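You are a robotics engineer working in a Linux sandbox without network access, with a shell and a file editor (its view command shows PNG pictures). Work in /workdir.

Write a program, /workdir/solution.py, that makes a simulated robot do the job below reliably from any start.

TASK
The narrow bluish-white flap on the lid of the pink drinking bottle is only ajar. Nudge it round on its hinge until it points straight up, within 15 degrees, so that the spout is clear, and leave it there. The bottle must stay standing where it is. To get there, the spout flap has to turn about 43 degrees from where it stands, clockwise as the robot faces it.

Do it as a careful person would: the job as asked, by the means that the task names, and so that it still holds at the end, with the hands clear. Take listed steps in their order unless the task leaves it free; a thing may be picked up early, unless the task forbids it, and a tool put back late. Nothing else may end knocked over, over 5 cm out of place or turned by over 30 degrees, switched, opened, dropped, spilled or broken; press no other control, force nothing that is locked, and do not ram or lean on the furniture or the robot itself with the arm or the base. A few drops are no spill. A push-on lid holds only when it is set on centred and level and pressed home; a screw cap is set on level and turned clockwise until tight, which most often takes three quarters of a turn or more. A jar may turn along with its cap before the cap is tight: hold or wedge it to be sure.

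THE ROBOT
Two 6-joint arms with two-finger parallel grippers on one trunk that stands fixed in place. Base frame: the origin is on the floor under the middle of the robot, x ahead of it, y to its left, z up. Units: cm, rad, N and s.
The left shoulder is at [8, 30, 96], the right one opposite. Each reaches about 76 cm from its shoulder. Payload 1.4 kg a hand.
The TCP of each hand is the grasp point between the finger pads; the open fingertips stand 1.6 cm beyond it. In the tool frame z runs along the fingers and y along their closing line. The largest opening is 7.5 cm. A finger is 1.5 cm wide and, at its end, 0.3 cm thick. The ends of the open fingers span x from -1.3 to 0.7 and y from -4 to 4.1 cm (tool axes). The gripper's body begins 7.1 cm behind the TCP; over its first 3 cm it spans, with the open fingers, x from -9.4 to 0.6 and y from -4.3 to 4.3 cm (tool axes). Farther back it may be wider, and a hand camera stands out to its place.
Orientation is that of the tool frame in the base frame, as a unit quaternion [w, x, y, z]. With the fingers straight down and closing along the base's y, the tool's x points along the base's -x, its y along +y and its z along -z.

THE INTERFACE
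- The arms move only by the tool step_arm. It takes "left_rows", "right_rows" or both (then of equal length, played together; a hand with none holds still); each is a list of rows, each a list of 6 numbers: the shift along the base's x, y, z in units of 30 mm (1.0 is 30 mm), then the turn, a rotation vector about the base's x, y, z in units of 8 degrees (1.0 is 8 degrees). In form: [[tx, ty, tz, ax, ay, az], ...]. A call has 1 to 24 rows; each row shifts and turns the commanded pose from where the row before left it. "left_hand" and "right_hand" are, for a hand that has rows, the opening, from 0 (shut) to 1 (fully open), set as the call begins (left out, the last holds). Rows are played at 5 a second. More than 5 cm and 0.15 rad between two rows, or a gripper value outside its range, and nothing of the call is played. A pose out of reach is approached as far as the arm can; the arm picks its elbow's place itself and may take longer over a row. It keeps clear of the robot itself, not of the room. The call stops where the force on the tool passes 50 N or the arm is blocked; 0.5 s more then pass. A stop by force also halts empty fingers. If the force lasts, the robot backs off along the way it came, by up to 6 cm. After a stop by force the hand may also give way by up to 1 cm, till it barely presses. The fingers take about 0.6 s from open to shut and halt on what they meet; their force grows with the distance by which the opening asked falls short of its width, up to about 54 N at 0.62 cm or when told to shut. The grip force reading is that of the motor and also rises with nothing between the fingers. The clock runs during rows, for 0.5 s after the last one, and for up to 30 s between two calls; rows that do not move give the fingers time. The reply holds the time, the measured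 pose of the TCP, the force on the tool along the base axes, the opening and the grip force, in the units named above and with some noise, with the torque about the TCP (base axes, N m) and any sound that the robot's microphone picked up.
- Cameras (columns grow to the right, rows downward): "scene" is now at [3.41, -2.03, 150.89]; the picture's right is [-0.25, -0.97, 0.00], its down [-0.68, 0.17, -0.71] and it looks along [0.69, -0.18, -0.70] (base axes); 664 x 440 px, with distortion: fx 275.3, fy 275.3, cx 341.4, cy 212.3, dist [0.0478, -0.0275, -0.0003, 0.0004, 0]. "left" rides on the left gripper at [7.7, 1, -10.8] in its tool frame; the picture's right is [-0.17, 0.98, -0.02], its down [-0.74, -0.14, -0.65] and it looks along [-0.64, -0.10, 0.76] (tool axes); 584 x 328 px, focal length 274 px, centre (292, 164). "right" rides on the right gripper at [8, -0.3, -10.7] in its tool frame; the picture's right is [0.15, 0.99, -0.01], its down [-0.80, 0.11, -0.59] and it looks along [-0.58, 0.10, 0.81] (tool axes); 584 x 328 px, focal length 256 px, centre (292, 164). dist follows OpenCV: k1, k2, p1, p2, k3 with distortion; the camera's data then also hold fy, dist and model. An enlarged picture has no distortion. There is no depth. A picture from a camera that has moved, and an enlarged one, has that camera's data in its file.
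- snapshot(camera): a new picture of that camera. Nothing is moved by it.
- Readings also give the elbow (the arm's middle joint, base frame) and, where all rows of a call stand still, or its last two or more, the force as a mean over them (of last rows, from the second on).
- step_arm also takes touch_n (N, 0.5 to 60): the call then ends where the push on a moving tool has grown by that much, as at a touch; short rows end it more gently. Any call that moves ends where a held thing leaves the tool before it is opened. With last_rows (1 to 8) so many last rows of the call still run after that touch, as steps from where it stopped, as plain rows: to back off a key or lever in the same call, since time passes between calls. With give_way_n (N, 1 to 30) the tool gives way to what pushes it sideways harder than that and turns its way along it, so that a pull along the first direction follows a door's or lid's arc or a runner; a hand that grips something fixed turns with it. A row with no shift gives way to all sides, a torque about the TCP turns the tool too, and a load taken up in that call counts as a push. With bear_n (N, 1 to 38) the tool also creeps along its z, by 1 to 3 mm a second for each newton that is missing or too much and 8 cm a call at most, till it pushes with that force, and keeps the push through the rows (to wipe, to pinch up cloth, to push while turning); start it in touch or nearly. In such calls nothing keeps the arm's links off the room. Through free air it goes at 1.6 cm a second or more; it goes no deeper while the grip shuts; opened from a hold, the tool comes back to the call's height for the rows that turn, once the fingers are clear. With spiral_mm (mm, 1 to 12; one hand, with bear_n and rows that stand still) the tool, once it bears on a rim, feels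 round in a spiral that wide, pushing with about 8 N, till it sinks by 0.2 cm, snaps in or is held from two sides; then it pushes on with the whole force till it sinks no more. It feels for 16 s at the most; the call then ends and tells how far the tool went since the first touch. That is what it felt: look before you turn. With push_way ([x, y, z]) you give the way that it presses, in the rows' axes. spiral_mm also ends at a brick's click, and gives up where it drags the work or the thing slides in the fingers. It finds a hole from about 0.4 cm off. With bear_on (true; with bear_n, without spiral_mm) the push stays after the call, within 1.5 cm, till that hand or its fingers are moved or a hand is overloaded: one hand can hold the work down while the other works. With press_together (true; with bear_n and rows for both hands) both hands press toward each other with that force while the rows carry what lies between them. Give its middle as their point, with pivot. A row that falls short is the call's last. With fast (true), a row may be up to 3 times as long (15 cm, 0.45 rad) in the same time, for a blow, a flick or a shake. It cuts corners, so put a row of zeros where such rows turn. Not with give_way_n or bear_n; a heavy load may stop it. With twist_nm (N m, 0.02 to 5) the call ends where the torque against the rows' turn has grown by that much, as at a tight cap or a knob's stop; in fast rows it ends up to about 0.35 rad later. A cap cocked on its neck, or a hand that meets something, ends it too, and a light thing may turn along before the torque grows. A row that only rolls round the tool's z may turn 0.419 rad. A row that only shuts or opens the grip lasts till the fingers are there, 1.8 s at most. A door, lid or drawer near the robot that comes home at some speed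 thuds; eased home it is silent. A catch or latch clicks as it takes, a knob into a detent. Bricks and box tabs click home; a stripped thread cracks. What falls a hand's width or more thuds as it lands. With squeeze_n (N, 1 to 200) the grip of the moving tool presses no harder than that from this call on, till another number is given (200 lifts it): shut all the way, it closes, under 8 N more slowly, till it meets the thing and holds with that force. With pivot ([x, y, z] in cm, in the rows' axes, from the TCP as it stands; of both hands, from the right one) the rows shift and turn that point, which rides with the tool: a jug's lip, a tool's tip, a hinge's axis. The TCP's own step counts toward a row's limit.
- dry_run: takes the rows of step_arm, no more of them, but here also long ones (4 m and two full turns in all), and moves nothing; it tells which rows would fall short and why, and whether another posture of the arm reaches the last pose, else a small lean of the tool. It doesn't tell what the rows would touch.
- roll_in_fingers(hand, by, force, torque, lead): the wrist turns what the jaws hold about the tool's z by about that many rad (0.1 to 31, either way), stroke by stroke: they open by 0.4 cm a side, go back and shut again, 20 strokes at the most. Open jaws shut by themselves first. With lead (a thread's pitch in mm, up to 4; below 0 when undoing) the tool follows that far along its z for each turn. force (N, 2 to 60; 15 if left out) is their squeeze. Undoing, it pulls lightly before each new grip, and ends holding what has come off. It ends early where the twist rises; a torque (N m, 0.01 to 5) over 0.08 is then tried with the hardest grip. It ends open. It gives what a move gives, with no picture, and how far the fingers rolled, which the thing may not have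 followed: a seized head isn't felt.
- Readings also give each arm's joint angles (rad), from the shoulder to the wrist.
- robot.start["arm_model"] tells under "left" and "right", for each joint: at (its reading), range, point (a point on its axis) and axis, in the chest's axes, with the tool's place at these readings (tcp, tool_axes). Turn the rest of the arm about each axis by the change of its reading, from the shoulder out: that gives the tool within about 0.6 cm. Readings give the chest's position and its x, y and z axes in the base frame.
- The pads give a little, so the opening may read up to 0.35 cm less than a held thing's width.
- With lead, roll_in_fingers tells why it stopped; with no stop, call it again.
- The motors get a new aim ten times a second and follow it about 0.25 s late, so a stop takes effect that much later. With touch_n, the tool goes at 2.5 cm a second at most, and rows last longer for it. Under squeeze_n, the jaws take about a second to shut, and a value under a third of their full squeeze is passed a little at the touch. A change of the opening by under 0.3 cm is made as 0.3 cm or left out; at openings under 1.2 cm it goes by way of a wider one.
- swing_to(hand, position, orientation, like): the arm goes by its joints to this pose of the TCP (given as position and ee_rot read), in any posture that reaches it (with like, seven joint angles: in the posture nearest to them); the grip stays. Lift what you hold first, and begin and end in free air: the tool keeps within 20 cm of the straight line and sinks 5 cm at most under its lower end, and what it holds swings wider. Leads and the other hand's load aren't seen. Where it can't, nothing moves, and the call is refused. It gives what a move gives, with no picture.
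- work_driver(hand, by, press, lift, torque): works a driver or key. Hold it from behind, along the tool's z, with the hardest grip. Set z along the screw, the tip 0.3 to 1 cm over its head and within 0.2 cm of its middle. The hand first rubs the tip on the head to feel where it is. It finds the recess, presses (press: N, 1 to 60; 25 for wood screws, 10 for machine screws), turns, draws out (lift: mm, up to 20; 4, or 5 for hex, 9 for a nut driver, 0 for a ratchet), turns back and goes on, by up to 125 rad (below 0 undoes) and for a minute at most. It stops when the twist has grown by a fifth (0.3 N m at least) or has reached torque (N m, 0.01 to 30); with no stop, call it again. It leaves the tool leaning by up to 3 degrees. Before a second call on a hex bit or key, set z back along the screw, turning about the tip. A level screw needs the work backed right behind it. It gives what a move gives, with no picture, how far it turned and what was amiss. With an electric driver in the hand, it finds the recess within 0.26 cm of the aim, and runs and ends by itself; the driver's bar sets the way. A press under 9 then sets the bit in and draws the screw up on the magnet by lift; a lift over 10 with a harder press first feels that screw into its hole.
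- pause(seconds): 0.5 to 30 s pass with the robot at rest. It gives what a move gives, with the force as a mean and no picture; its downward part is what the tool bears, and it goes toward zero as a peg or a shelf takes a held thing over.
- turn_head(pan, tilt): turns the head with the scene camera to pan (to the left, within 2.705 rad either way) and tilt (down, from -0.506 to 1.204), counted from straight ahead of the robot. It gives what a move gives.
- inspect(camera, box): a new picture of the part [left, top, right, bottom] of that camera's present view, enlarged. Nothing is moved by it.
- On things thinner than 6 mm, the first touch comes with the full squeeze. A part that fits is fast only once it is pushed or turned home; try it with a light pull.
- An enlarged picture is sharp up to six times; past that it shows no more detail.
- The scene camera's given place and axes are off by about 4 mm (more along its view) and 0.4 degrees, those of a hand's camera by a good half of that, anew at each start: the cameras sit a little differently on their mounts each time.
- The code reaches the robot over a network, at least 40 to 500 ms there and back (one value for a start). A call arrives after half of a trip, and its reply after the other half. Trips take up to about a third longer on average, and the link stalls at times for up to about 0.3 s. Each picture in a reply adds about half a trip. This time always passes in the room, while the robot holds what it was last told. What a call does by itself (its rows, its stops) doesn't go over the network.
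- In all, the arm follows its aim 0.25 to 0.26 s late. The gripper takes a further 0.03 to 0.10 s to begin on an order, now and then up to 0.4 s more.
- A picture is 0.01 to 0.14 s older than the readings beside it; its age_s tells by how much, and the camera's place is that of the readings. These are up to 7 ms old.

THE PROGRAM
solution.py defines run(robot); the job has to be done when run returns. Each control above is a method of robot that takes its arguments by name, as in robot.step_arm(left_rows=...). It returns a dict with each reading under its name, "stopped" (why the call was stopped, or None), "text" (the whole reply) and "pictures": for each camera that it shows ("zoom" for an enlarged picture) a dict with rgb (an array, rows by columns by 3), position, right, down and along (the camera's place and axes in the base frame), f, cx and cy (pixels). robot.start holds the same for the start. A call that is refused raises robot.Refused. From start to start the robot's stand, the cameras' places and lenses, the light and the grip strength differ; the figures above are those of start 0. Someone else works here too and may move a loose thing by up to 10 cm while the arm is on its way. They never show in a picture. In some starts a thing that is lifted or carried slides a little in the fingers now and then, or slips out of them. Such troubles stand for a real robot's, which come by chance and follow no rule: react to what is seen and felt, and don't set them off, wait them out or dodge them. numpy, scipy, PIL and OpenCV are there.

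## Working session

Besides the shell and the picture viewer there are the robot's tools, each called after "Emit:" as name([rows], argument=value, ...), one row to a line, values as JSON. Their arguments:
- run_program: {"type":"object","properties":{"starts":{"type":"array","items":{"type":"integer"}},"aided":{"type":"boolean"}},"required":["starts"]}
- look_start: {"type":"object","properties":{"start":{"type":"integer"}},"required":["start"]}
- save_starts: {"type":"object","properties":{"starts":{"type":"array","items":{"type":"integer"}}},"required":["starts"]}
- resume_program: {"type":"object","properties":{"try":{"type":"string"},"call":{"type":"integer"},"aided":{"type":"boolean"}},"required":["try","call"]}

Start 0 reads:
t: 0.0
left_position: [39.61, 29.93, 88.51]
left_ee_rot: [-0.002, 0.005, 1.0, 0.003]
left_contact_force: [-1.1, -0.1, 0.2]
left_moment: [-0.02, 0.01, -0.01]
left_gripper_width: 7.5
left_finger_force: 0.0
left_joint angles: [0.005, 0.466, 0.0, 1.628, 1.051, 1.576, -0.003]
left_elbow: [19.89, 29.91, 119.61]
right_position: [39.76, -29.93, 88.44]
right_ee_rot: [0.001, -0.006, 1.0, -0.003]
right_contact_force: [0.4, 0.3, -0.1]
right_moment: [0.0, -0.01, -0.01]
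right_gripper_width: 7.5
right_finger_force: 0.1
right_joint angles: [0.005, 0.468, 0.0, 1.628, 1.044, 1.576, -0.005]
right_elbow: [19.91, -29.92, 119.6]
chest position: [0.01, -0.01, 96.0]
chest axes: [[1.0, 0.0, 0.0], [0.0, 1.0, 0.0], [0.0, 0.0, 1.0]]
head pan, tilt: [-0.248, 0.777]
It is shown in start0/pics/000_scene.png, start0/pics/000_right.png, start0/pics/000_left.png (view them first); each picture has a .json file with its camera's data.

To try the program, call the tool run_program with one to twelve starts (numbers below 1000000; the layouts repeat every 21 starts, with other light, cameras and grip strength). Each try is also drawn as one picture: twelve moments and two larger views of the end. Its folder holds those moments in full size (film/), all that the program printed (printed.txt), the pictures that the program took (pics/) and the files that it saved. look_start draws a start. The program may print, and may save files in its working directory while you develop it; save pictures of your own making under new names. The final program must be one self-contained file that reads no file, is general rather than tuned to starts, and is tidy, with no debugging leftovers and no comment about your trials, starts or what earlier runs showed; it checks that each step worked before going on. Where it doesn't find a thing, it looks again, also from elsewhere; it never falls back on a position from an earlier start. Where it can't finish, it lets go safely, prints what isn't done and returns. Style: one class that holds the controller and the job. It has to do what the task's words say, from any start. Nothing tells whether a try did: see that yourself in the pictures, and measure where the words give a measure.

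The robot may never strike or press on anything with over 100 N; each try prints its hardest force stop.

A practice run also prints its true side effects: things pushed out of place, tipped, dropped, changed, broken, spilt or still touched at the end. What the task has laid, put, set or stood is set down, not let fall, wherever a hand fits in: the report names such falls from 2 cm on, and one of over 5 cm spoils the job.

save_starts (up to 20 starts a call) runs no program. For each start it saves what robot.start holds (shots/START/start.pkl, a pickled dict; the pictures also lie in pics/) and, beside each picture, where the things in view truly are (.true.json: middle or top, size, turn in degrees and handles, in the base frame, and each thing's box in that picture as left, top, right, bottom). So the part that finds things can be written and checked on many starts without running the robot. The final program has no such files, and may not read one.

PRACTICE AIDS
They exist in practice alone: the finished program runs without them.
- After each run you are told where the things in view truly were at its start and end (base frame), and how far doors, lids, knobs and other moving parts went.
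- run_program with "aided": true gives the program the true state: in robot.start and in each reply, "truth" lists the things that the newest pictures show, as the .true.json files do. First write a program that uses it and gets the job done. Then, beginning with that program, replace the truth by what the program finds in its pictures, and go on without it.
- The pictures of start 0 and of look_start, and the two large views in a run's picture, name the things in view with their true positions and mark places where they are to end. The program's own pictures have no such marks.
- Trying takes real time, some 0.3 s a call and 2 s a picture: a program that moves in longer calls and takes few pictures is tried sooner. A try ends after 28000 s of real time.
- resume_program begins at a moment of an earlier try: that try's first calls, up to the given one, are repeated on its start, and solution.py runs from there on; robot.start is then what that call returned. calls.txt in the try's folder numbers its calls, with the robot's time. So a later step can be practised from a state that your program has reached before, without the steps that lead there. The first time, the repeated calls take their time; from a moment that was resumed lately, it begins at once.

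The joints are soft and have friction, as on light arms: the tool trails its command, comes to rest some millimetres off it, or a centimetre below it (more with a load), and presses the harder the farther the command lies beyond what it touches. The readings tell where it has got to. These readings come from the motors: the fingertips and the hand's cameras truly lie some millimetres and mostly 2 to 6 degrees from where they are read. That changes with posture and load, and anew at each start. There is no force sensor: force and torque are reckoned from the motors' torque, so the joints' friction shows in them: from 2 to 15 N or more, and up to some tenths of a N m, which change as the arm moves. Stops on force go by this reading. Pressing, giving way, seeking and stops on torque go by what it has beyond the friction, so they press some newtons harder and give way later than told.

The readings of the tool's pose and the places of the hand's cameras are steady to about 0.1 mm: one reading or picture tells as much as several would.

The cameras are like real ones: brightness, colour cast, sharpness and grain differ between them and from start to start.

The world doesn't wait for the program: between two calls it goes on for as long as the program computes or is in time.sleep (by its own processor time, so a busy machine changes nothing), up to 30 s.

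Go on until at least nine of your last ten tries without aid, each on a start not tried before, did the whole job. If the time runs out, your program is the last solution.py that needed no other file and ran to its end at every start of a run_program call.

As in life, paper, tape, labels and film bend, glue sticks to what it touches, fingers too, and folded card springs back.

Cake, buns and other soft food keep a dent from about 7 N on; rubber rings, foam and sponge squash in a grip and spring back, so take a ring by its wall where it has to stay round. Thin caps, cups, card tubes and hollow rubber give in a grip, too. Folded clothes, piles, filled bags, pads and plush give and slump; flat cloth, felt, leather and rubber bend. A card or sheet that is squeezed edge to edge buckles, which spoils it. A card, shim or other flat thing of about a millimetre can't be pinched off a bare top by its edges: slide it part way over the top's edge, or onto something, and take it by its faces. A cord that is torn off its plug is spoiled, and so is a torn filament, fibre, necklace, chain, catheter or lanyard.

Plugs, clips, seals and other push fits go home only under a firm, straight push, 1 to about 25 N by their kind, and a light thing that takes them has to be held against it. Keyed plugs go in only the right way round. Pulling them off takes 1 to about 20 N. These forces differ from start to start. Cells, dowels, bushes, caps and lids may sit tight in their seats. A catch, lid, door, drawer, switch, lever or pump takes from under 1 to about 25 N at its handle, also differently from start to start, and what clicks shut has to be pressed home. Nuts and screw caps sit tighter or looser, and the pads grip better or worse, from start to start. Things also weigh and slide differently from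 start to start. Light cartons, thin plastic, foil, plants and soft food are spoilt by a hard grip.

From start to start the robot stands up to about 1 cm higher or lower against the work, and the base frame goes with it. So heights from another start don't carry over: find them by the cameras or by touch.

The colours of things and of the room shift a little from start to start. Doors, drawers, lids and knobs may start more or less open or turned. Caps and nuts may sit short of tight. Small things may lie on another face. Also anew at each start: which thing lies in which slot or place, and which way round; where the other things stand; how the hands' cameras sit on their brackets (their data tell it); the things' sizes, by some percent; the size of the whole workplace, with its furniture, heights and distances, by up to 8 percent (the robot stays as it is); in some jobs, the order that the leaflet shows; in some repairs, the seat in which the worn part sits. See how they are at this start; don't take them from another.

```bash
cd /workdir; ls -laR . | head -50; cat start0/pics/*.json
```

```text
.:
total 16
drwxr-xr-x  4 agent agent 4096 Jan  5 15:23 .
drwxr-xr-x 22 root  root  4096 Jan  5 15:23 ..
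drwxr-xr-x  2 agent agent 4096 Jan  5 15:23 pics
drwxr-xr-x  3 agent agent 4096 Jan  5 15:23 start0

./pics:
total 8
drwxr-xr-x 2 agent agent 4096 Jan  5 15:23 .
drwxr-xr-x 4 agent agent 4096 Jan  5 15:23 ..

./start0:
total 12
drwxr-xr-x 3 agent agent 4096 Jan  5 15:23 .
drwxr-xr-x 4 agent agent 4096 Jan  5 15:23 ..
drwxr-xr-x 2 agent agent 4096 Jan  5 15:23 pics

./start0/pics:
total 912
drwxr-xr-x 2 agent agent   4096 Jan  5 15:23 .
drwxr-xr-x 3 agent agent   4096 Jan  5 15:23 ..
-rw-r--r-- 1 agent agent    196 Jan  1  1970 000_left.json
-rw-r--r-- 1 agent agent 209966 Jan  1  1970 000_left.png
-rw-r--r-- 1 agent agent    195 Jan  1  1970 000_right.json
-rw-r--r-- 1 agent agent 248231 Jan  1  1970 000_right.png
-rw-r--r-- 1 agent agent    274 Jan  1  1970 000_scene.json
-rw-r--r-- 1 agent agent 450537 Jan  1  1970 000_scene.png
{"position": [31.97, 31.03, 99.49], "right": [0.1843, 0.9826, 0.0208], "down": [0.7449, -0.1535, 0.6493], "along": [0.6412, -0.1041, -0.7603], "f": 274.5, "cx": 292.0, "cy": 164.0, "age_s": 0.036}{"position": [31.76, -30.26, 99.04], "right": [-0.159, 0.9873, 0.0071], "down": [0.7992, 0.1245, 0.5881], "along": [0.5797, 0.0992, -0.8088], "f": 256.1, "cx": 292.0, "cy": 164.0, "age_s": 0.055}{"position": [3.41, -2.03, 150.89], "right": [-0.2455, -0.9694, 0.0], "down": [-0.6793, 0.1721, -0.7134], "along": [0.6916, -0.1752, -0.7007], "f": 275.3, "cx": 341.4, "cy": 212.3, "fy": 275.3, "dist": [0.0478, -0.0275, -0.0003, 0.0004, 0], "model": "radial", "age_s": 0.05}
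```

View /workdir/start0/pics/000_scene.png

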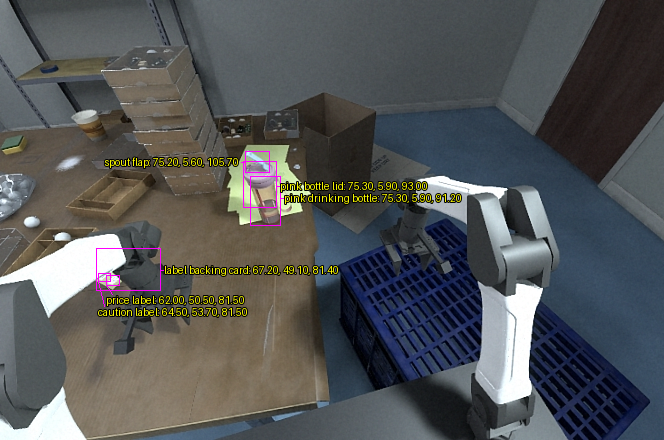

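View /workdir/start0/pics/000_right.png

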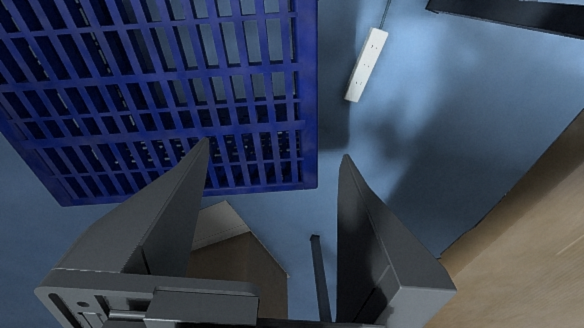

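View /workdir/start0/pics/000_left.png

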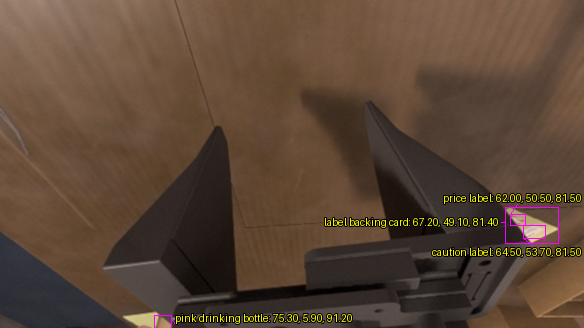

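Emit:
save_starts(starts=[0,1,2,3,4,5,6,7,8,9,10,11,12,13,14,15,16,17,18,19])

```text
shots/0: start.pkl, pics/000_scene.true.json, pics/000_right.true.json, pics/000_left.true.json
shots/1: start.pkl, pics/000_scene.true.json, pics/000_right.true.json, pics/000_left.true.json
shots/2: start.pkl, pics/000_scene.true.json, pics/000_right.true.json, pics/000_left.true.json
shots/3: start.pkl, pics/000_scene.true.json, pics/000_right.true.json, pics/000_left.true.json
shots/4: start.pkl, pics/000_scene.true.json, pics/000_right.true.json, pics/000_left.true.json
shots/5: start.pkl, pics/000_scene.true.json, pics/000_right.true.json, pics/000_left.true.json
shots/6: start.pkl, pics/000_scene.true.json, pics/000_right.true.json, pics/000_left.true.json
shots/7: start.pkl, pics/000_scene.true.json, pics/000_right.true.json, pics/000_left.true.json
shots/8: start.pkl, pics/000_scene.true.json, pics/000_right.true.json, pics/000_left.true.json
shots/9: start.pkl, pics/000_scene.true.json, pics/000_right.true.json, pics/000_left.true.json
shots/10: start.pkl, pics/000_scene.true.json, pics/000_right.true.json, pics/000_left.true.json
shots/11: start.pkl, pics/000_scene.true.json, pics/000_right.true.json, pics/000_left.true.json
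shots/12: start.pkl, pics/000_scene.true.json, pics/000_right.true.json, pics/000_left.true.json
shots/13: start.pkl, pics/000_scene.true.json, pics/000_right.true.json, pics/000_left.true.json
shots/14: start.pkl, pics/000_scene.true.json, pics/000_right.true.json, pics/000_left.true.json
shots/15: start.pkl, pics/000_scene.true.json, pics/000_right.true.json, pics/000_left.true.json
shots/16: start.pkl, pics/000_scene.true.json, pics/000_right.true.json, pics/000_left.true.json
shots/17: start.pkl, pics/000_scene.true.json, pics/000_right.true.json, pics/000_left.true.json
shots/18: start.pkl, pics/000_scene.true.json, pics/000_right.true.json, pics/000_left.true.json
shots/19: start.pkl, pics/000_scene.true.json, pics/000_right.true.json, pics/000_left.true.json
```

```bash
cd /workdir; ls shots/0/pics; cat shots/0/pics/000_scene.true.json; echo; python3 -c "
import pickle,json
d=pickle.load(open('shots/0/start.pkl','rb'))
for k,v in d.items():
    if k=='pictures':
        for c,p in v.items(): print(c,{a:(b.shape if a=='rgb' else b) for a,b in p.items()})
    else: print(k,repr(v))
for i in range(20):
    t=json.load(open(f'shots/{i}/pics/000_scene.true.json'))
    print(i,t if i<1 else '')
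"; nproc; python3 -V; pip list 2>/dev/null
```

```text
000_left.json
000_left.png
000_left.true.json
000_right.json
000_right.png
000_right.true.json
000_scene.json
000_scene.png
000_scene.true.json
{"time_s": 0.0, "things": [{"name": "spout flap", "centre": [75.2, 5.6, 105.7], "handles": [[75.4, 7.9, 108.3]], "moves": "turns", "axis": [0.99, -0.1, 0.01], "pivot": [75.0, 3.2, 102.5], "now": 47.3, "shut_open": [0.0, 130.0], "box": [245, 151, 269, 172]}, {"name": "price label", "centre": [62.0, 50.5, 81.5], "size": [4.3, 2.6, 0.0], "yaw": -37.0, "tilt": 0, "foot_top_z": [81.5, 81.5], "box": [106, 275, 119, 285]}, {"name": "label backing card", "centre": [67.2, 49.1, 81.4], "size": [15.6, 9.2, 0.1], "yaw": -37.0, "tilt": 0, "foot_top_z": [81.4, 81.5], "box": [96, 248, 160, 290]}, {"name": "caution label", "centre": [64.5, 53.7, 81.5], "size": [4.3, 2.2, 0.0], "yaw": -37.0, "tilt": 0, "foot_top_z": [81.5, 81.5], "box": [98, 273, 110, 281]}, {"name": "pink drinking bottle", "centre": [75.3, 5.9, 91.2], "size": [7.6, 7.4, 19.7], "yaw": -6.0, "tilt": 0, "foot_top_z": [81.4, 101.1], "box": [250, 176, 280, 225]}, {"name": "pink bottle lid", "centre": [75.3, 5.9, 93.0], "size": [9.4, 9.4, 19.2], "yaw": -6.0, "tilt": 0, "foot_top_z": [83.4, 102.7], "box": [243, 161, 276, 207]}]}
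stopped None
text 't: 0.0\nleft_position: [39.61, 29.93, 88.51]\nleft_ee_rot: [-0.002, 0.005, 1.0, 0.003]\nleft_contact_force: [-1.1, -0.1, 0.2]\nleft_moment: [-0.02, 0.01, -0.01]\nleft_gripper_width: 7.5\nleft_finger_force: 0.0\nleft_joint angles: [0.005, 0.466, 0.0, 1.628, 1.051, 1.576, -0.003]\nleft_elbow: [19.89, 29.91, 119.61]\nright_position: [39.76, -29.93, 88.44]\nright_ee_rot: [0.001, -0.006, 1.0, -0.003]\nright_contact_force: [0.4, 0.3, -0.1]\nright_moment: [0.0, -0.01, -0.01]\nright_gripper_width: 7.5\nright_finger_force: 0.1\nright_joint angles: [0.005, 0.468, 0.0, 1.628, 1.044, 1.576, -0.005]\nright_elbow: [19.91, -29.92, 119.6]\nchest position: [0.01, -0.01, 96.0]\nchest axes: [[1.0, 0.0, 0.0], [0.0, 1.0, 0.0], [0.0, 0.0, 1.0]]\nhead pan, tilt: [-0.248, 0.777]'
t 0.0
left_position [39.61, 29.93, 88.51]
left_ee_rot [-0.002, 0.005, 1.0, 0.003]
left_contact_force [-1.1, -0.1, 0.2]
left_moment [-0.02, 0.01, -0.01]
left_gripper_width 7.5
left_finger_force 0.0
left_joint angles [0.005, 0.466, 0.0, 1.628, 1.051, 1.576, -0.003]
left_elbow [19.89, 29.91, 119.61]
right_position [39.76, -29.93, 88.44]
right_ee_rot [0.001, -0.006, 1.0, -0.003]
right_contact_force [0.4, 0.3, -0.1]
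right_moment [0.0, -0.01, -0.01]
right_gripper_width 7.5
right_finger_force 0.1
right_joint angles [0.005, 0.468, 0.0, 1.628, 1.044, 1.576, -0.005]
right_elbow [19.91, -29.92, 119.6]
chest position [0.01, -0.01, 96.0]
chest axes [[1.0, 0.0, 0.0], [0.0, 1.0, 0.0], [0.0, 0.0, 1.0]]
head pan, tilt [-0.248, 0.777]
scene {'position': array([  3.41,  -2.03, 150.89]), 'right': array([-0.2455, -0.9694,  0.    ]), 'down': array([-0.6793,  0.1721, -0.7134]), 'along': array([ 0.6916, -0.1752, -0.7007]), 'f': 275.3, 'cx': 341.4, 'cy': 212.3, 'fy': 275.3, 'dist': array([ 0.0478, -0.0275, -0.0003,  0.0004,  0.    ]), 'model': 'radial', 'age_s': 0.05, 'rgb': (440, 664, 3)}
right {'position': array([ 31.76, -30.26,  99.04]), 'right': array([-0.159 ,  0.9873,  0.0071]), 'down': array([0.7992, 0.1245, 0.5881]), 'along': array([ 0.5797,  0.0992, -0.8088]), 'f': 256.1, 'cx': 292.0, 'cy': 164.0, 'age_s': 0.055, 'rgb': (328, 584, 3)}
left {'position': array([31.97, 31.03, 99.49]), 'right': array([0.1843, 0.9826, 0.0208]), 'down': array([ 0.7449, -0.1535,  0.6493]), 'along': array([ 0.6412, -0.1041, -0.7603]), 'f': 274.5, 'cx': 292.0, 'cy': 164.0, 'age_s': 0.036, 'rgb': (328, 584, 3)}
arm_model {'left': {'at': [0.00576, 0.46635, 0.0, 1.62752, 1.05069, 1.57638, -0.00384], 'range': [[-2.58309, 3.01942], [-1.53589, 2.05949], [0.0, 0.0], [0.03491, 3.05433], [-1.53589, 1.53589], [0.03491, 3.10669], [-2.05949, 2.05949]], 'point': [[6.0, 30.0, -4.09], [8.0, 29.99, 0.0], [8.0, 29.99, 0.0], [19.87, 29.92, 23.58], [44.09, 29.78, 16.54], [48.02, 29.76, 9.13], [44.06, 29.8, 5.61]], 'axis': [[0.0, 0.0, -1.0], [0.0058, 1.0, 0.0], [0.0, 0.0, 0.0], [0.0058, 1.0, 0.0], [0.0058, 1.0, 0.0], [1.0, -0.0058, -0.003], [0.003, -0.0055, 1.0]], 'slides': [False, False, False, False, False, False, False], 'tcp': [39.62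, 29.91, -7.48], 'tool_axes': [[-1.0, 0.0097, 0.003], [0.0097, 0.9999, 0.0055], [-0.003, 0.0055, -1.0]]}, 'right': {'at': [0.00593, 0.46705, 0.0, 1.62892, 1.04336, 1.57638, -0.00593], 'range': [[-2.58309, 3.01942], [-1.53589, 2.05949], [0.0, 0.0], [0.03491, 3.05433], [-1.53589, 1.53589], [0.03491, 3.10669], [-2.05949, 2.05949]], 'point': [[6.0, -30.0, -4.09], [8.0, -29.99, 0.0], [8.0, -29.99, 0.0], [19.89, -29.92, 23.57], [44.09, -29.77, 16.48], [48.06, -29.75, 9.09], [44.12, -29.79, 5.55]], 'axis': [[0.0, 0.0, 1.0], [-0.0059, 1.0, 0.0], [0.0, 0.0, 0.0], [-0.0059, 1.0, 0.0], [-0.0059, 1.0, 0.0], [-1.0, -0.0059, -0.0021], [0.0022, -0.0056, -1.0]], 'slides': [False, False, False, False, False, False, False], 'tcp': [39.75, -29.92, -7.56], 'tool_axes': [[-0.9999, -0.0119, -0.0021], [-0.0119, 0.9999, -0.0057], [0.0022, -0.0056, -1.0]]}}
0 {'time_s': 0.0, 'things': [{'name': 'spout flap', 'centre': [75.2, 5.6, 105.7], 'handles': [[75.4, 7.9, 108.3]], 'moves': 'turns', 'axis': [0.99, -0.1, 0.01], 'pivot': [75.0, 3.2, 102.5], 'now': 47.3, 'shut_open': [0.0, 130.0], 'box': [245, 151, 269, 172]}, {'name': 'price label', 'centre': [62.0, 50.5, 81.5], 'size': [4.3, 2.6, 0.0], 'yaw': -37.0, 'tilt': 0, 'foot_top_z': [81.5, 81.5], 'box': [106, 275, 119, 285]}, {'name': 'label backing card', 'centre': [67.2, 49.1, 81.4], 'size': [15.6, 9.2, 0.1], 'yaw': -37.0, 'tilt': 0, 'foot_top_z': [81.4, 81.5], 'box': [96, 248, 160, 290]}, {'name': 'caution label', 'centre': [64.5, 53.7, 81.5], 'size': [4.3, 2.2, 0.0], 'yaw': -37.0, 'tilt': 0, 'foot_top_z': [81.5, 81.5], 'box': [98, 273, 110, 281]}, {'name': 'pink drinking bottle', 'centre': [75.3, 5.9, 91.2], 'size': [7.6, 7.4, 19.7], 'yaw': -6.0, 'tilt': 0, 'foot_top_z': [81.4, 101.1], 'box': [250, 176, 280, 225]}, {'name': 'pink bottle lid', 'centre':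 [75.3, 5.9, 93.0], 'size': [9.4, 9.4, 19.2], 'yaw': -6.0, 'tilt': 0, 'foot_top_z': [83.4, 102.7], 'box': [243, 161, 276, 207]}]}
1 
2 
3 
4 
5 
6 
7 
8 
9 
10 
11 
12 
13 
14 
15 
16 
17 
18 
19 
2
Python 3.13.15
```

```bash
cd /workdir; python3 -c "
import pickle,json
import numpy as np
from PIL import Image
ims=[]
for i in range(20):
    t=json.load(open(f'shots/{i}/pics/000_scene.true.json'))
    d=pickle.load(open(f'shots/{i}/start.pkl','rb'))
    T={x['name']:x for x in t['things']}
    f=T.get('spout flap'); b=T.get('pink drinking bottle'); l=T.get('pink bottle lid')
    print(i,{k:v for k,v in f.items() if k not in('name','moves')} if f else None)
    print('   ',b and (b['centre'],b['size'],b['yaw'],b['foot_top_z']), l and (l['size'],l['foot_top_z']), [n for n in T if 'pink' not in n and 'flap' not in n])
    p=d['pictures']['scene']
    print('   ',d['left_position'],d['right_position'],d['chest position'],d['head pan, tilt'],p['position'],p['f'],p['rgb'].shape, d['pictures']['left']['f'],d['pictures']['right']['f'])
    ims.append(p['rgb'])
for k in range(0,20,4):
    W=Image.new('RGB',(1400,960))
    for j in range(4):
        W.paste(Image.fromarray(ims[k+j]),((j%2)*700,(j//2)*480))
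    W.save(f'm{k}.png')
"
```

```text
0 {'centre': [75.2, 5.6, 105.7], 'handles': [[75.4, 7.9, 108.3]], 'axis': [0.99, -0.1, 0.01], 'pivot': [75.0, 3.2, 102.5], 'now': 47.3, 'shut_open': [0.0, 130.0], 'box': [245, 151, 269, 172]}
    ([75.3, 5.9, 91.2], [7.6, 7.4, 19.7], -6.0, [81.4, 101.1]) ([9.4, 9.4, 19.2], [83.4, 102.7]) ['price label', 'label backing card', 'caution label']
    [39.61, 29.93, 88.51] [39.76, -29.93, 88.44] [0.01, -0.01, 96.0] [-0.248, 0.777] [  3.41  -2.03 150.89] 275.3 (440, 664, 3) 274.5 256.1
1 {'centre': [70.8, 1.6, 94.8], 'handles': [[70.7, 3.9, 97.0]], 'axis': [1.0, 0.03, 0.01], 'pivot': [70.9, -0.8, 92.1], 'now': 43.0, 'shut_open': [0.0, 130.0], 'box': [380, 201, 396, 221]}
    None ([8.4, 8.4, 17.3], [74.9, 92.2]) ['caution label', 'price label', 'label backing card', 'brown pine cone', 'misprinted price label', 'boxwood sprig', 'birch log', 'twine ball', 'part-filled gift tray', 'white bauble']
    [39.72, 29.99, 88.46] [39.8, -29.76, 88.34] [0.01, -0.0, 95.98] [0.239, 0.784] [  3.39   1.95 150.84] 297.5 (440, 664, 3) 239.0 229.7
2 {'centre': [70.5, 2.2, 100.7], 'handles': [[70.7, 4.7, 102.9]], 'axis': [1.0, -0.07, 0.01], 'pivot': [70.3, -0.5, 97.9], 'now': 40.0, 'shut_open': [0.0, 130.0], 'box': [361, 216, 378, 235]}
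    ([70.6, 2.1, 87.0], [7.3, 7.2, 19.0], -4.0, [77.4, 96.5]) ([9.1, 9.1, 18.6], [79.4, 98.1]) ['caution label', 'label backing card', 'part-filled gift tray']
    [39.75, 30.11, 88.61] [39.78, -29.97, 88.53] [-0.0, 0.0, 95.99] [0.141, 0.668] [  4.02   1.23 151.81] 259.9 (440, 664, 3) 252.5 230.9
3 {'centre': [76.5, -7.6, 104.6], 'handles': [[78.5, -9.3, 106.9]], 'axis': [-0.65, -0.76, 0.01], 'pivot': [74.4, -5.8, 101.8], 'now': 40.0, 'shut_open': [0.0, 130.0], 'box': [261, 217, 277, 243]}
    None None ['brown pine cone', 'white bauble', 'round clear sticker', 'twine ball', 'small yellow backing sheet', 'bare yellow backing sheet', 'clear lid', 'lidded gift tray', 'yellow sticker sheet']
    [39.81, 29.94, 88.5] [39.69, -29.8, 88.41] [0.01, 0.01, 95.99] [-0.284, 0.581] [  4.04  -2.51 152.58] 282.1 (440, 664, 3) 261.1 237.0
4 {'centre': [72.3, -7.0, 89.7], 'handles': [[72.5, -4.8, 91.6]], 'axis': [1.0, -0.1, 0.01], 'pivot': [72.1, -9.4, 87.3], 'now': 40.0, 'shut_open': [0.0, 130.0], 'box': [331, 256, 344, 270]}
    None None ['caution label', 'price label', 'label backing card', 'brown pine cone', 'misprinted price label', 'twine ball', 'birch log', 'boxwood sprig', 'part-filled gift tray']
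    [39.63, 29.91, 88.45] [39.75, -29.96, 88.42] [0.02, 0.0, 95.99] [-0.051, 0.616] [  4.44  -0.46 152.16] 264.3 (440, 664, 3) 276.5 274.4
5 {'centre': [69.4, 2.7, 91.4], 'handles': [[69.3, 4.9, 93.4]], 'axis': [1.0, 0.03, 0.01], 'pivot': [69.5, 0.3, 88.9], 'now': 40.0, 'shut_open': [0.0, 130.0], 'box': [305, 171, 326, 189]}
    None None ['price label', 'label backing card', 'misprinted price label', 'caution label', 'brown pine cone', 'boxwood sprig', 'birch log', 'twine ball', 'part-filled gift tray', 'white bauble']
    [39.64, 29.9, 88.53] [39.74, -30.2, 88.44] [0.01, -0.0, 95.99] [-0.023, 0.82] [  3.44  -0.19 150.53] 345.8 (440, 664, 3) 239.9 218.9
6 {'centre': [76.6, -3.9, 102.6], 'handles': [[76.7, -1.3, 104.8]], 'axis': [1.0, -0.04, 0.01], 'pivot': [76.5, -6.6, 99.8], 'now': 40.0, 'shut_open': [0.0, 130.0], 'box': [277, 269, 303, 291]}
    None None ['price label', 'caution label', 'label backing card', 'misprinted price label', 'brown pine cone', 'twine ball', 'birch log', 'boxwood sprig', 'part-filled gift tray']
    [39.39, 29.95, 89.12] [39.8, -30.0, 88.4] [-0.01, -0.02, 96.02] [-0.187, 0.475] [  4.5   -1.71 153.56] 355.6 (440, 664, 3) 231.0 260.5
7 {'centre': [75.7, -8.6, 91.2], 'handles': [[76.0, -6.3, 93.2]], 'axis': [0.99, -0.12, 0.01], 'pivot': [75.4, -11.0, 88.7], 'now': 40.0, 'shut_open': [0.0, 130.0], 'box': [316, 208, 332, 223]}
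    ([75.8, -8.7, 78.9], [6.6, 6.4, 17.1], -7.0, [70.3, 87.4]) ([8.1, 8.1, 16.7], [72.1, 88.8]) ['price label', 'caution label', 'label backing card', 'misprinted price label', 'boxwood sprig', 'part-filled gift tray', 'birch log', 'white bauble']
    [39.75, 29.94, 88.45] [39.35, -29.95, 88.42] [-0.0, -0.0, 96.01] [-0.155, 0.719] [  3.82  -1.32 151.38] 276.7 (440, 664, 3) 260.0 221.6
8 {'centre': [74.7, 0.5, 93.5], 'handles': [[74.5, 2.8, 95.5]], 'axis': [1.0, 0.07, 0.01], 'pivot': [74.9, -2.0, 90.9], 'now': 40.0, 'shut_open': [0.0, 130.0], 'box': [242, 257, 265, 270]}
    None None ['caution label', 'price label', 'label backing card', 'brown pine cone', 'misprinted price label', 'twine ball', 'birch log', 'boxwood sprig', 'part-filled gift tray', 'white bauble']
    [39.69, 30.04, 88.51] [39.72, -30.27, 88.41] [0.0, 0.01, 96.0] [-0.318, 0.609] [  3.87  -2.78 152.32] 315.2 (440, 664, 3) 274.3 272.6
9 {'centre': [71.0, -4.2, 94.7], 'handles': [[71.2, -1.8, 96.7]], 'axis': [1.0, -0.07, 0.01], 'pivot': [70.9, -6.7, 92.1], 'now': 40.0, 'shut_open': [0.0, 130.0], 'box': [245, 169, 267, 185]}
    None None ['price label', 'caution label', 'label backing card', 'brown pine cone', 'misprinted price label', 'twine ball', 'birch log', 'boxwood sprig', 'part-filled gift tray']
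    [39.84, 30.15, 88.59] [39.61, -30.05, 88.42] [-0.01, 0.01, 96.01] [-0.291, 0.834] [  3.05  -2.29 150.42] 304.6 (440, 664, 3) 239.1 222.7
10 {'centre': [68.5, -15.6, 105.4], 'handles': [[70.1, -17.1, 108.0]], 'axis': [-0.71, -0.71, 0.01], 'pivot': [66.9, -13.9, 102.2], 'now': 49.2, 'shut_open': [0.0, 130.0], 'box': [319, 274, 340, 311]}
    ([68.8, -15.9, 90.9], [7.6, 7.4, 19.6], -135.0, [81.1, 100.7]) ([9.3, 9.3, 19.1], [83.1, 102.3]) ['round clear sticker', 'bare yellow backing sheet', 'small yellow backing sheet', 'yellow sticker sheet']
    [39.85, 29.84, 88.57] [39.8, -30.27, 88.45] [0.01, 0.01, 96.02] [-0.171, 0.469] [  4.53  -1.58 153.61] 361.4 (440, 664, 3) 259.3 246.6
11 {'centre': [56.7, -52.5, 101.5], 'handles': [[58.2, -50.7, 103.9]], 'axis': [0.78, -0.63, 0.01], 'pivot': [55.1, -54.5, 98.6], 'now': 43.5, 'shut_open': [0.0, 130.0], 'box': [363, 253, 381, 274]}
    ([56.8, -52.5, 87.6], [7.4, 7.2, 19.0], -39.0, [78.1, 97.2]) ([9.1, 9.1, 18.6], [80.0, 98.7]) ['price label', 'caution label', 'label backing card', 'misprinted price label', 'brown pine cone', 'yellow sticker sheet']
    [39.74, 29.75, 88.45] [39.82, -30.13, 88.44] [0.0, 0.01, 96.01] [-0.585, 0.496] [  3.08  -5.09 153.36] 303.1 (440, 664, 3) 275.9 251.2
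12 {'centre': [74.6, -8.3, 99.6], 'handles': [[74.8, -6.0, 101.9]], 'axis': [1.0, -0.08, 0.01], 'pivot': [74.5, -10.8, 96.7], 'now': 44.3, 'shut_open': [0.0, 130.0], 'box': [344, 269, 364, 292]}
    ([74.7, -8.2, 85.9], [7.2, 7.0, 18.7], -5.0, [76.5, 95.3]) ([8.9, 8.9, 18.3], [78.4, 96.8]) ['price label', 'caution label', 'label backing card', 'twine ball', 'birch log', 'misprinted price label', 'part-filled gift tray', 'brown pine cone']
    [39.93, 30.32, 88.56] [39.65, -30.27, 88.43] [0.02, -0.0, 96.0] [0.005, 0.489] [4.6300e+00 4.0000e-02 1.5343e+02] 330.2 (440, 664, 3) 272.9 227.2
13 {'centre': [71.4, -9.4, 94.5], 'handles': [[71.5, -7.0, 96.6]], 'axis': [1.0, -0.08, 0.01], 'pivot': [71.2, -11.9, 92.0], 'now': 40.0, 'shut_open': [0.0, 130.0], 'box': [198, 182, 224, 195]}
    ([71.4, -9.5, 81.8], [6.8, 6.7, 17.7], -4.0, [72.9, 90.6]) ([8.4, 8.4, 17.3], [74.7, 92.1]) ['caution label', 'brown pine cone', 'label backing card', 'price label', 'misprinted price label', 'twine ball', 'boxwood sprig', 'part-filled gift tray', 'white bauble']
    [39.75, 30.23, 88.47] [39.37, -30.01, 88.41] [-0.01, -0.02, 96.01] [-0.515, 0.827] [  2.38  -3.95 150.48] 306.4 (440, 664, 3) 226.6 251.3
14 {'centre': [73.1, 8.0, 88.8], 'handles': [[72.9, 10.1, 90.9]], 'axis': [0.99, 0.1, 0.01], 'pivot': [73.4, 5.7, 86.3], 'now': 43.2, 'shut_open': [0.0, 130.0], 'box': [253, 178, 274, 192]}
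    ([73.2, 8.0, 76.6], [6.5, 6.3, 16.8], 6.0, [68.2, 85.0]) ([8.0, 8.0, 16.4], [69.9, 86.4]) ['price label', 'caution label', 'label backing card', 'brown pine cone', 'misprinted price label', 'twine ball', 'birch log', 'boxwood sprig', 'part-filled gift tray']
    [39.77, 29.99, 88.54] [39.73, -30.1, 88.46] [-0.01, -0.0, 96.0] [-0.147, 0.846] [  3.23  -1.16 150.32] 321.6 (440, 664, 3) 221.8 229.3
15 {'centre': [70.2, -9.8, 90.8], 'handles': [[70.4, -7.5, 92.7]], 'axis': [1.0, -0.07, 0.01], 'pivot': [70.0, -12.2, 88.3], 'now': 40.0, 'shut_open': [0.0, 130.0], 'box': [377, 281, 394, 299]}
    ([70.3, -9.9, 78.5], [6.5, 6.4, 16.9], -4.0, [70.1, 87.0]) ([8.1, 8.1, 16.5], [71.8, 88.4]) ['brown pine cone', 'caution label', 'twine ball', 'label backing card', 'price label', 'boxwood sprig', 'misprinted price label', 'part-filled gift tray']
    [39.85, 30.32, 88.57] [39.87, -30.3, 88.49] [0.01, -0.0, 95.99] [0.014, 0.538] [4.5100e+00 1.2000e-01 1.5298e+02] 304.7 (440, 664, 3) 259.8 261.0
16 {'centre': [70.2, 4.5, 92.3], 'handles': [[70.0, 6.8, 94.3]], 'axis': [1.0, 0.1, 0.01], 'pivot': [70.5, 2.0, 89.8], 'now': 40.0, 'shut_open': [0.0, 130.0], 'box': [394, 276, 410, 296]}
    None None ['price label', 'caution label', 'label backing card', 'brown pine cone', 'misprinted price label', 'boxwood sprig', 'birch log', 'twine ball', 'part-filled gift tray', 'white bauble']
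    [39.68, 30.19, 88.48] [39.77, -30.2, 88.44] [-0.01, 0.01, 95.99] [0.358, 0.546] [  3.92   3.2  152.9 ] 288.4 (440, 664, 3) 258.3 241.5
17 {'centre': [73.2, 6.0, 89.9], 'handles': [[72.9, 7.9, 92.2]], 'axis': [0.99, 0.11, 0.01], 'pivot': [73.4, 4.1, 87.0], 'now': 50.2, 'shut_open': [0.0, 130.0], 'box': [253, 212, 269, 226]}
    ([73.2, 6.4, 77.3], [6.5, 6.4, 16.9], 7.0, [68.8, 85.7]) ([8.1, 8.1, 16.6], [70.5, 87.1]) ['price label', 'caution label', 'brown pine cone', 'label backing card', 'twine ball', 'misprinted price label', 'birch log', 'boxwood sprig', 'part-filled gift tray', 'white bauble']
    [39.72, 29.98, 88.54] [39.73, -30.31, 88.43] [-0.0, -0.0, 96.01] [-0.185, 0.77] [  3.55  -1.52 150.95] 278.7 (440, 664, 3) 219.2 240.8
18 {'centre': [70.4, -8.0, 91.8], 'handles': [[70.5, -5.9, 94.0]], 'axis': [1.0, -0.05, 0.0], 'pivot': [70.3, -10.2, 89.0], 'now': 45.9, 'shut_open': [0.0, 130.0], 'box': [320, 250, 335, 267]}
    ([70.5, -7.8, 79.2], [6.6, 6.5, 17.1], -3.0, [70.6, 87.8]) ([8.2, 8.2, 16.8], [72.4, 89.2]) ['price label', 'brown pine cone', 'caution label', 'label backing card', 'misprinted price label', 'twine ball', 'birch log', 'part-filled gift tray']
    [39.36, 30.27, 89.09] [39.75, -30.09, 88.45] [-0.0, -0.01, 96.01] [-0.091, 0.613] [  4.27  -0.8  152.3 ] 288.1 (440, 664, 3) 223.4 228.1
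19 {'centre': [68.8, 6.3, 91.9], 'handles': [[68.5, 8.6, 93.9]], 'axis': [1.0, 0.09, 0.01], 'pivot': [69.0, 3.9, 89.4], 'now': 40.0, 'shut_open': [0.0, 130.0], 'box': [358, 262, 375, 281]}
    None ([8.2, 8.2, 16.9], [72.6, 89.5]) ['caution label', 'price label', 'label backing card', 'misprinted price label', 'brown pine cone', 'boxwood sprig', 'birch log', 'twine ball', 'part-filled gift tray']
    [39.61, 29.99, 88.49] [39.33, -30.04, 88.45] [0.0, -0.0, 96.0] [0.239, 0.588] [  4.12   2.13 152.53] 305.7 (440, 664, 3) 231.1 234.5
```

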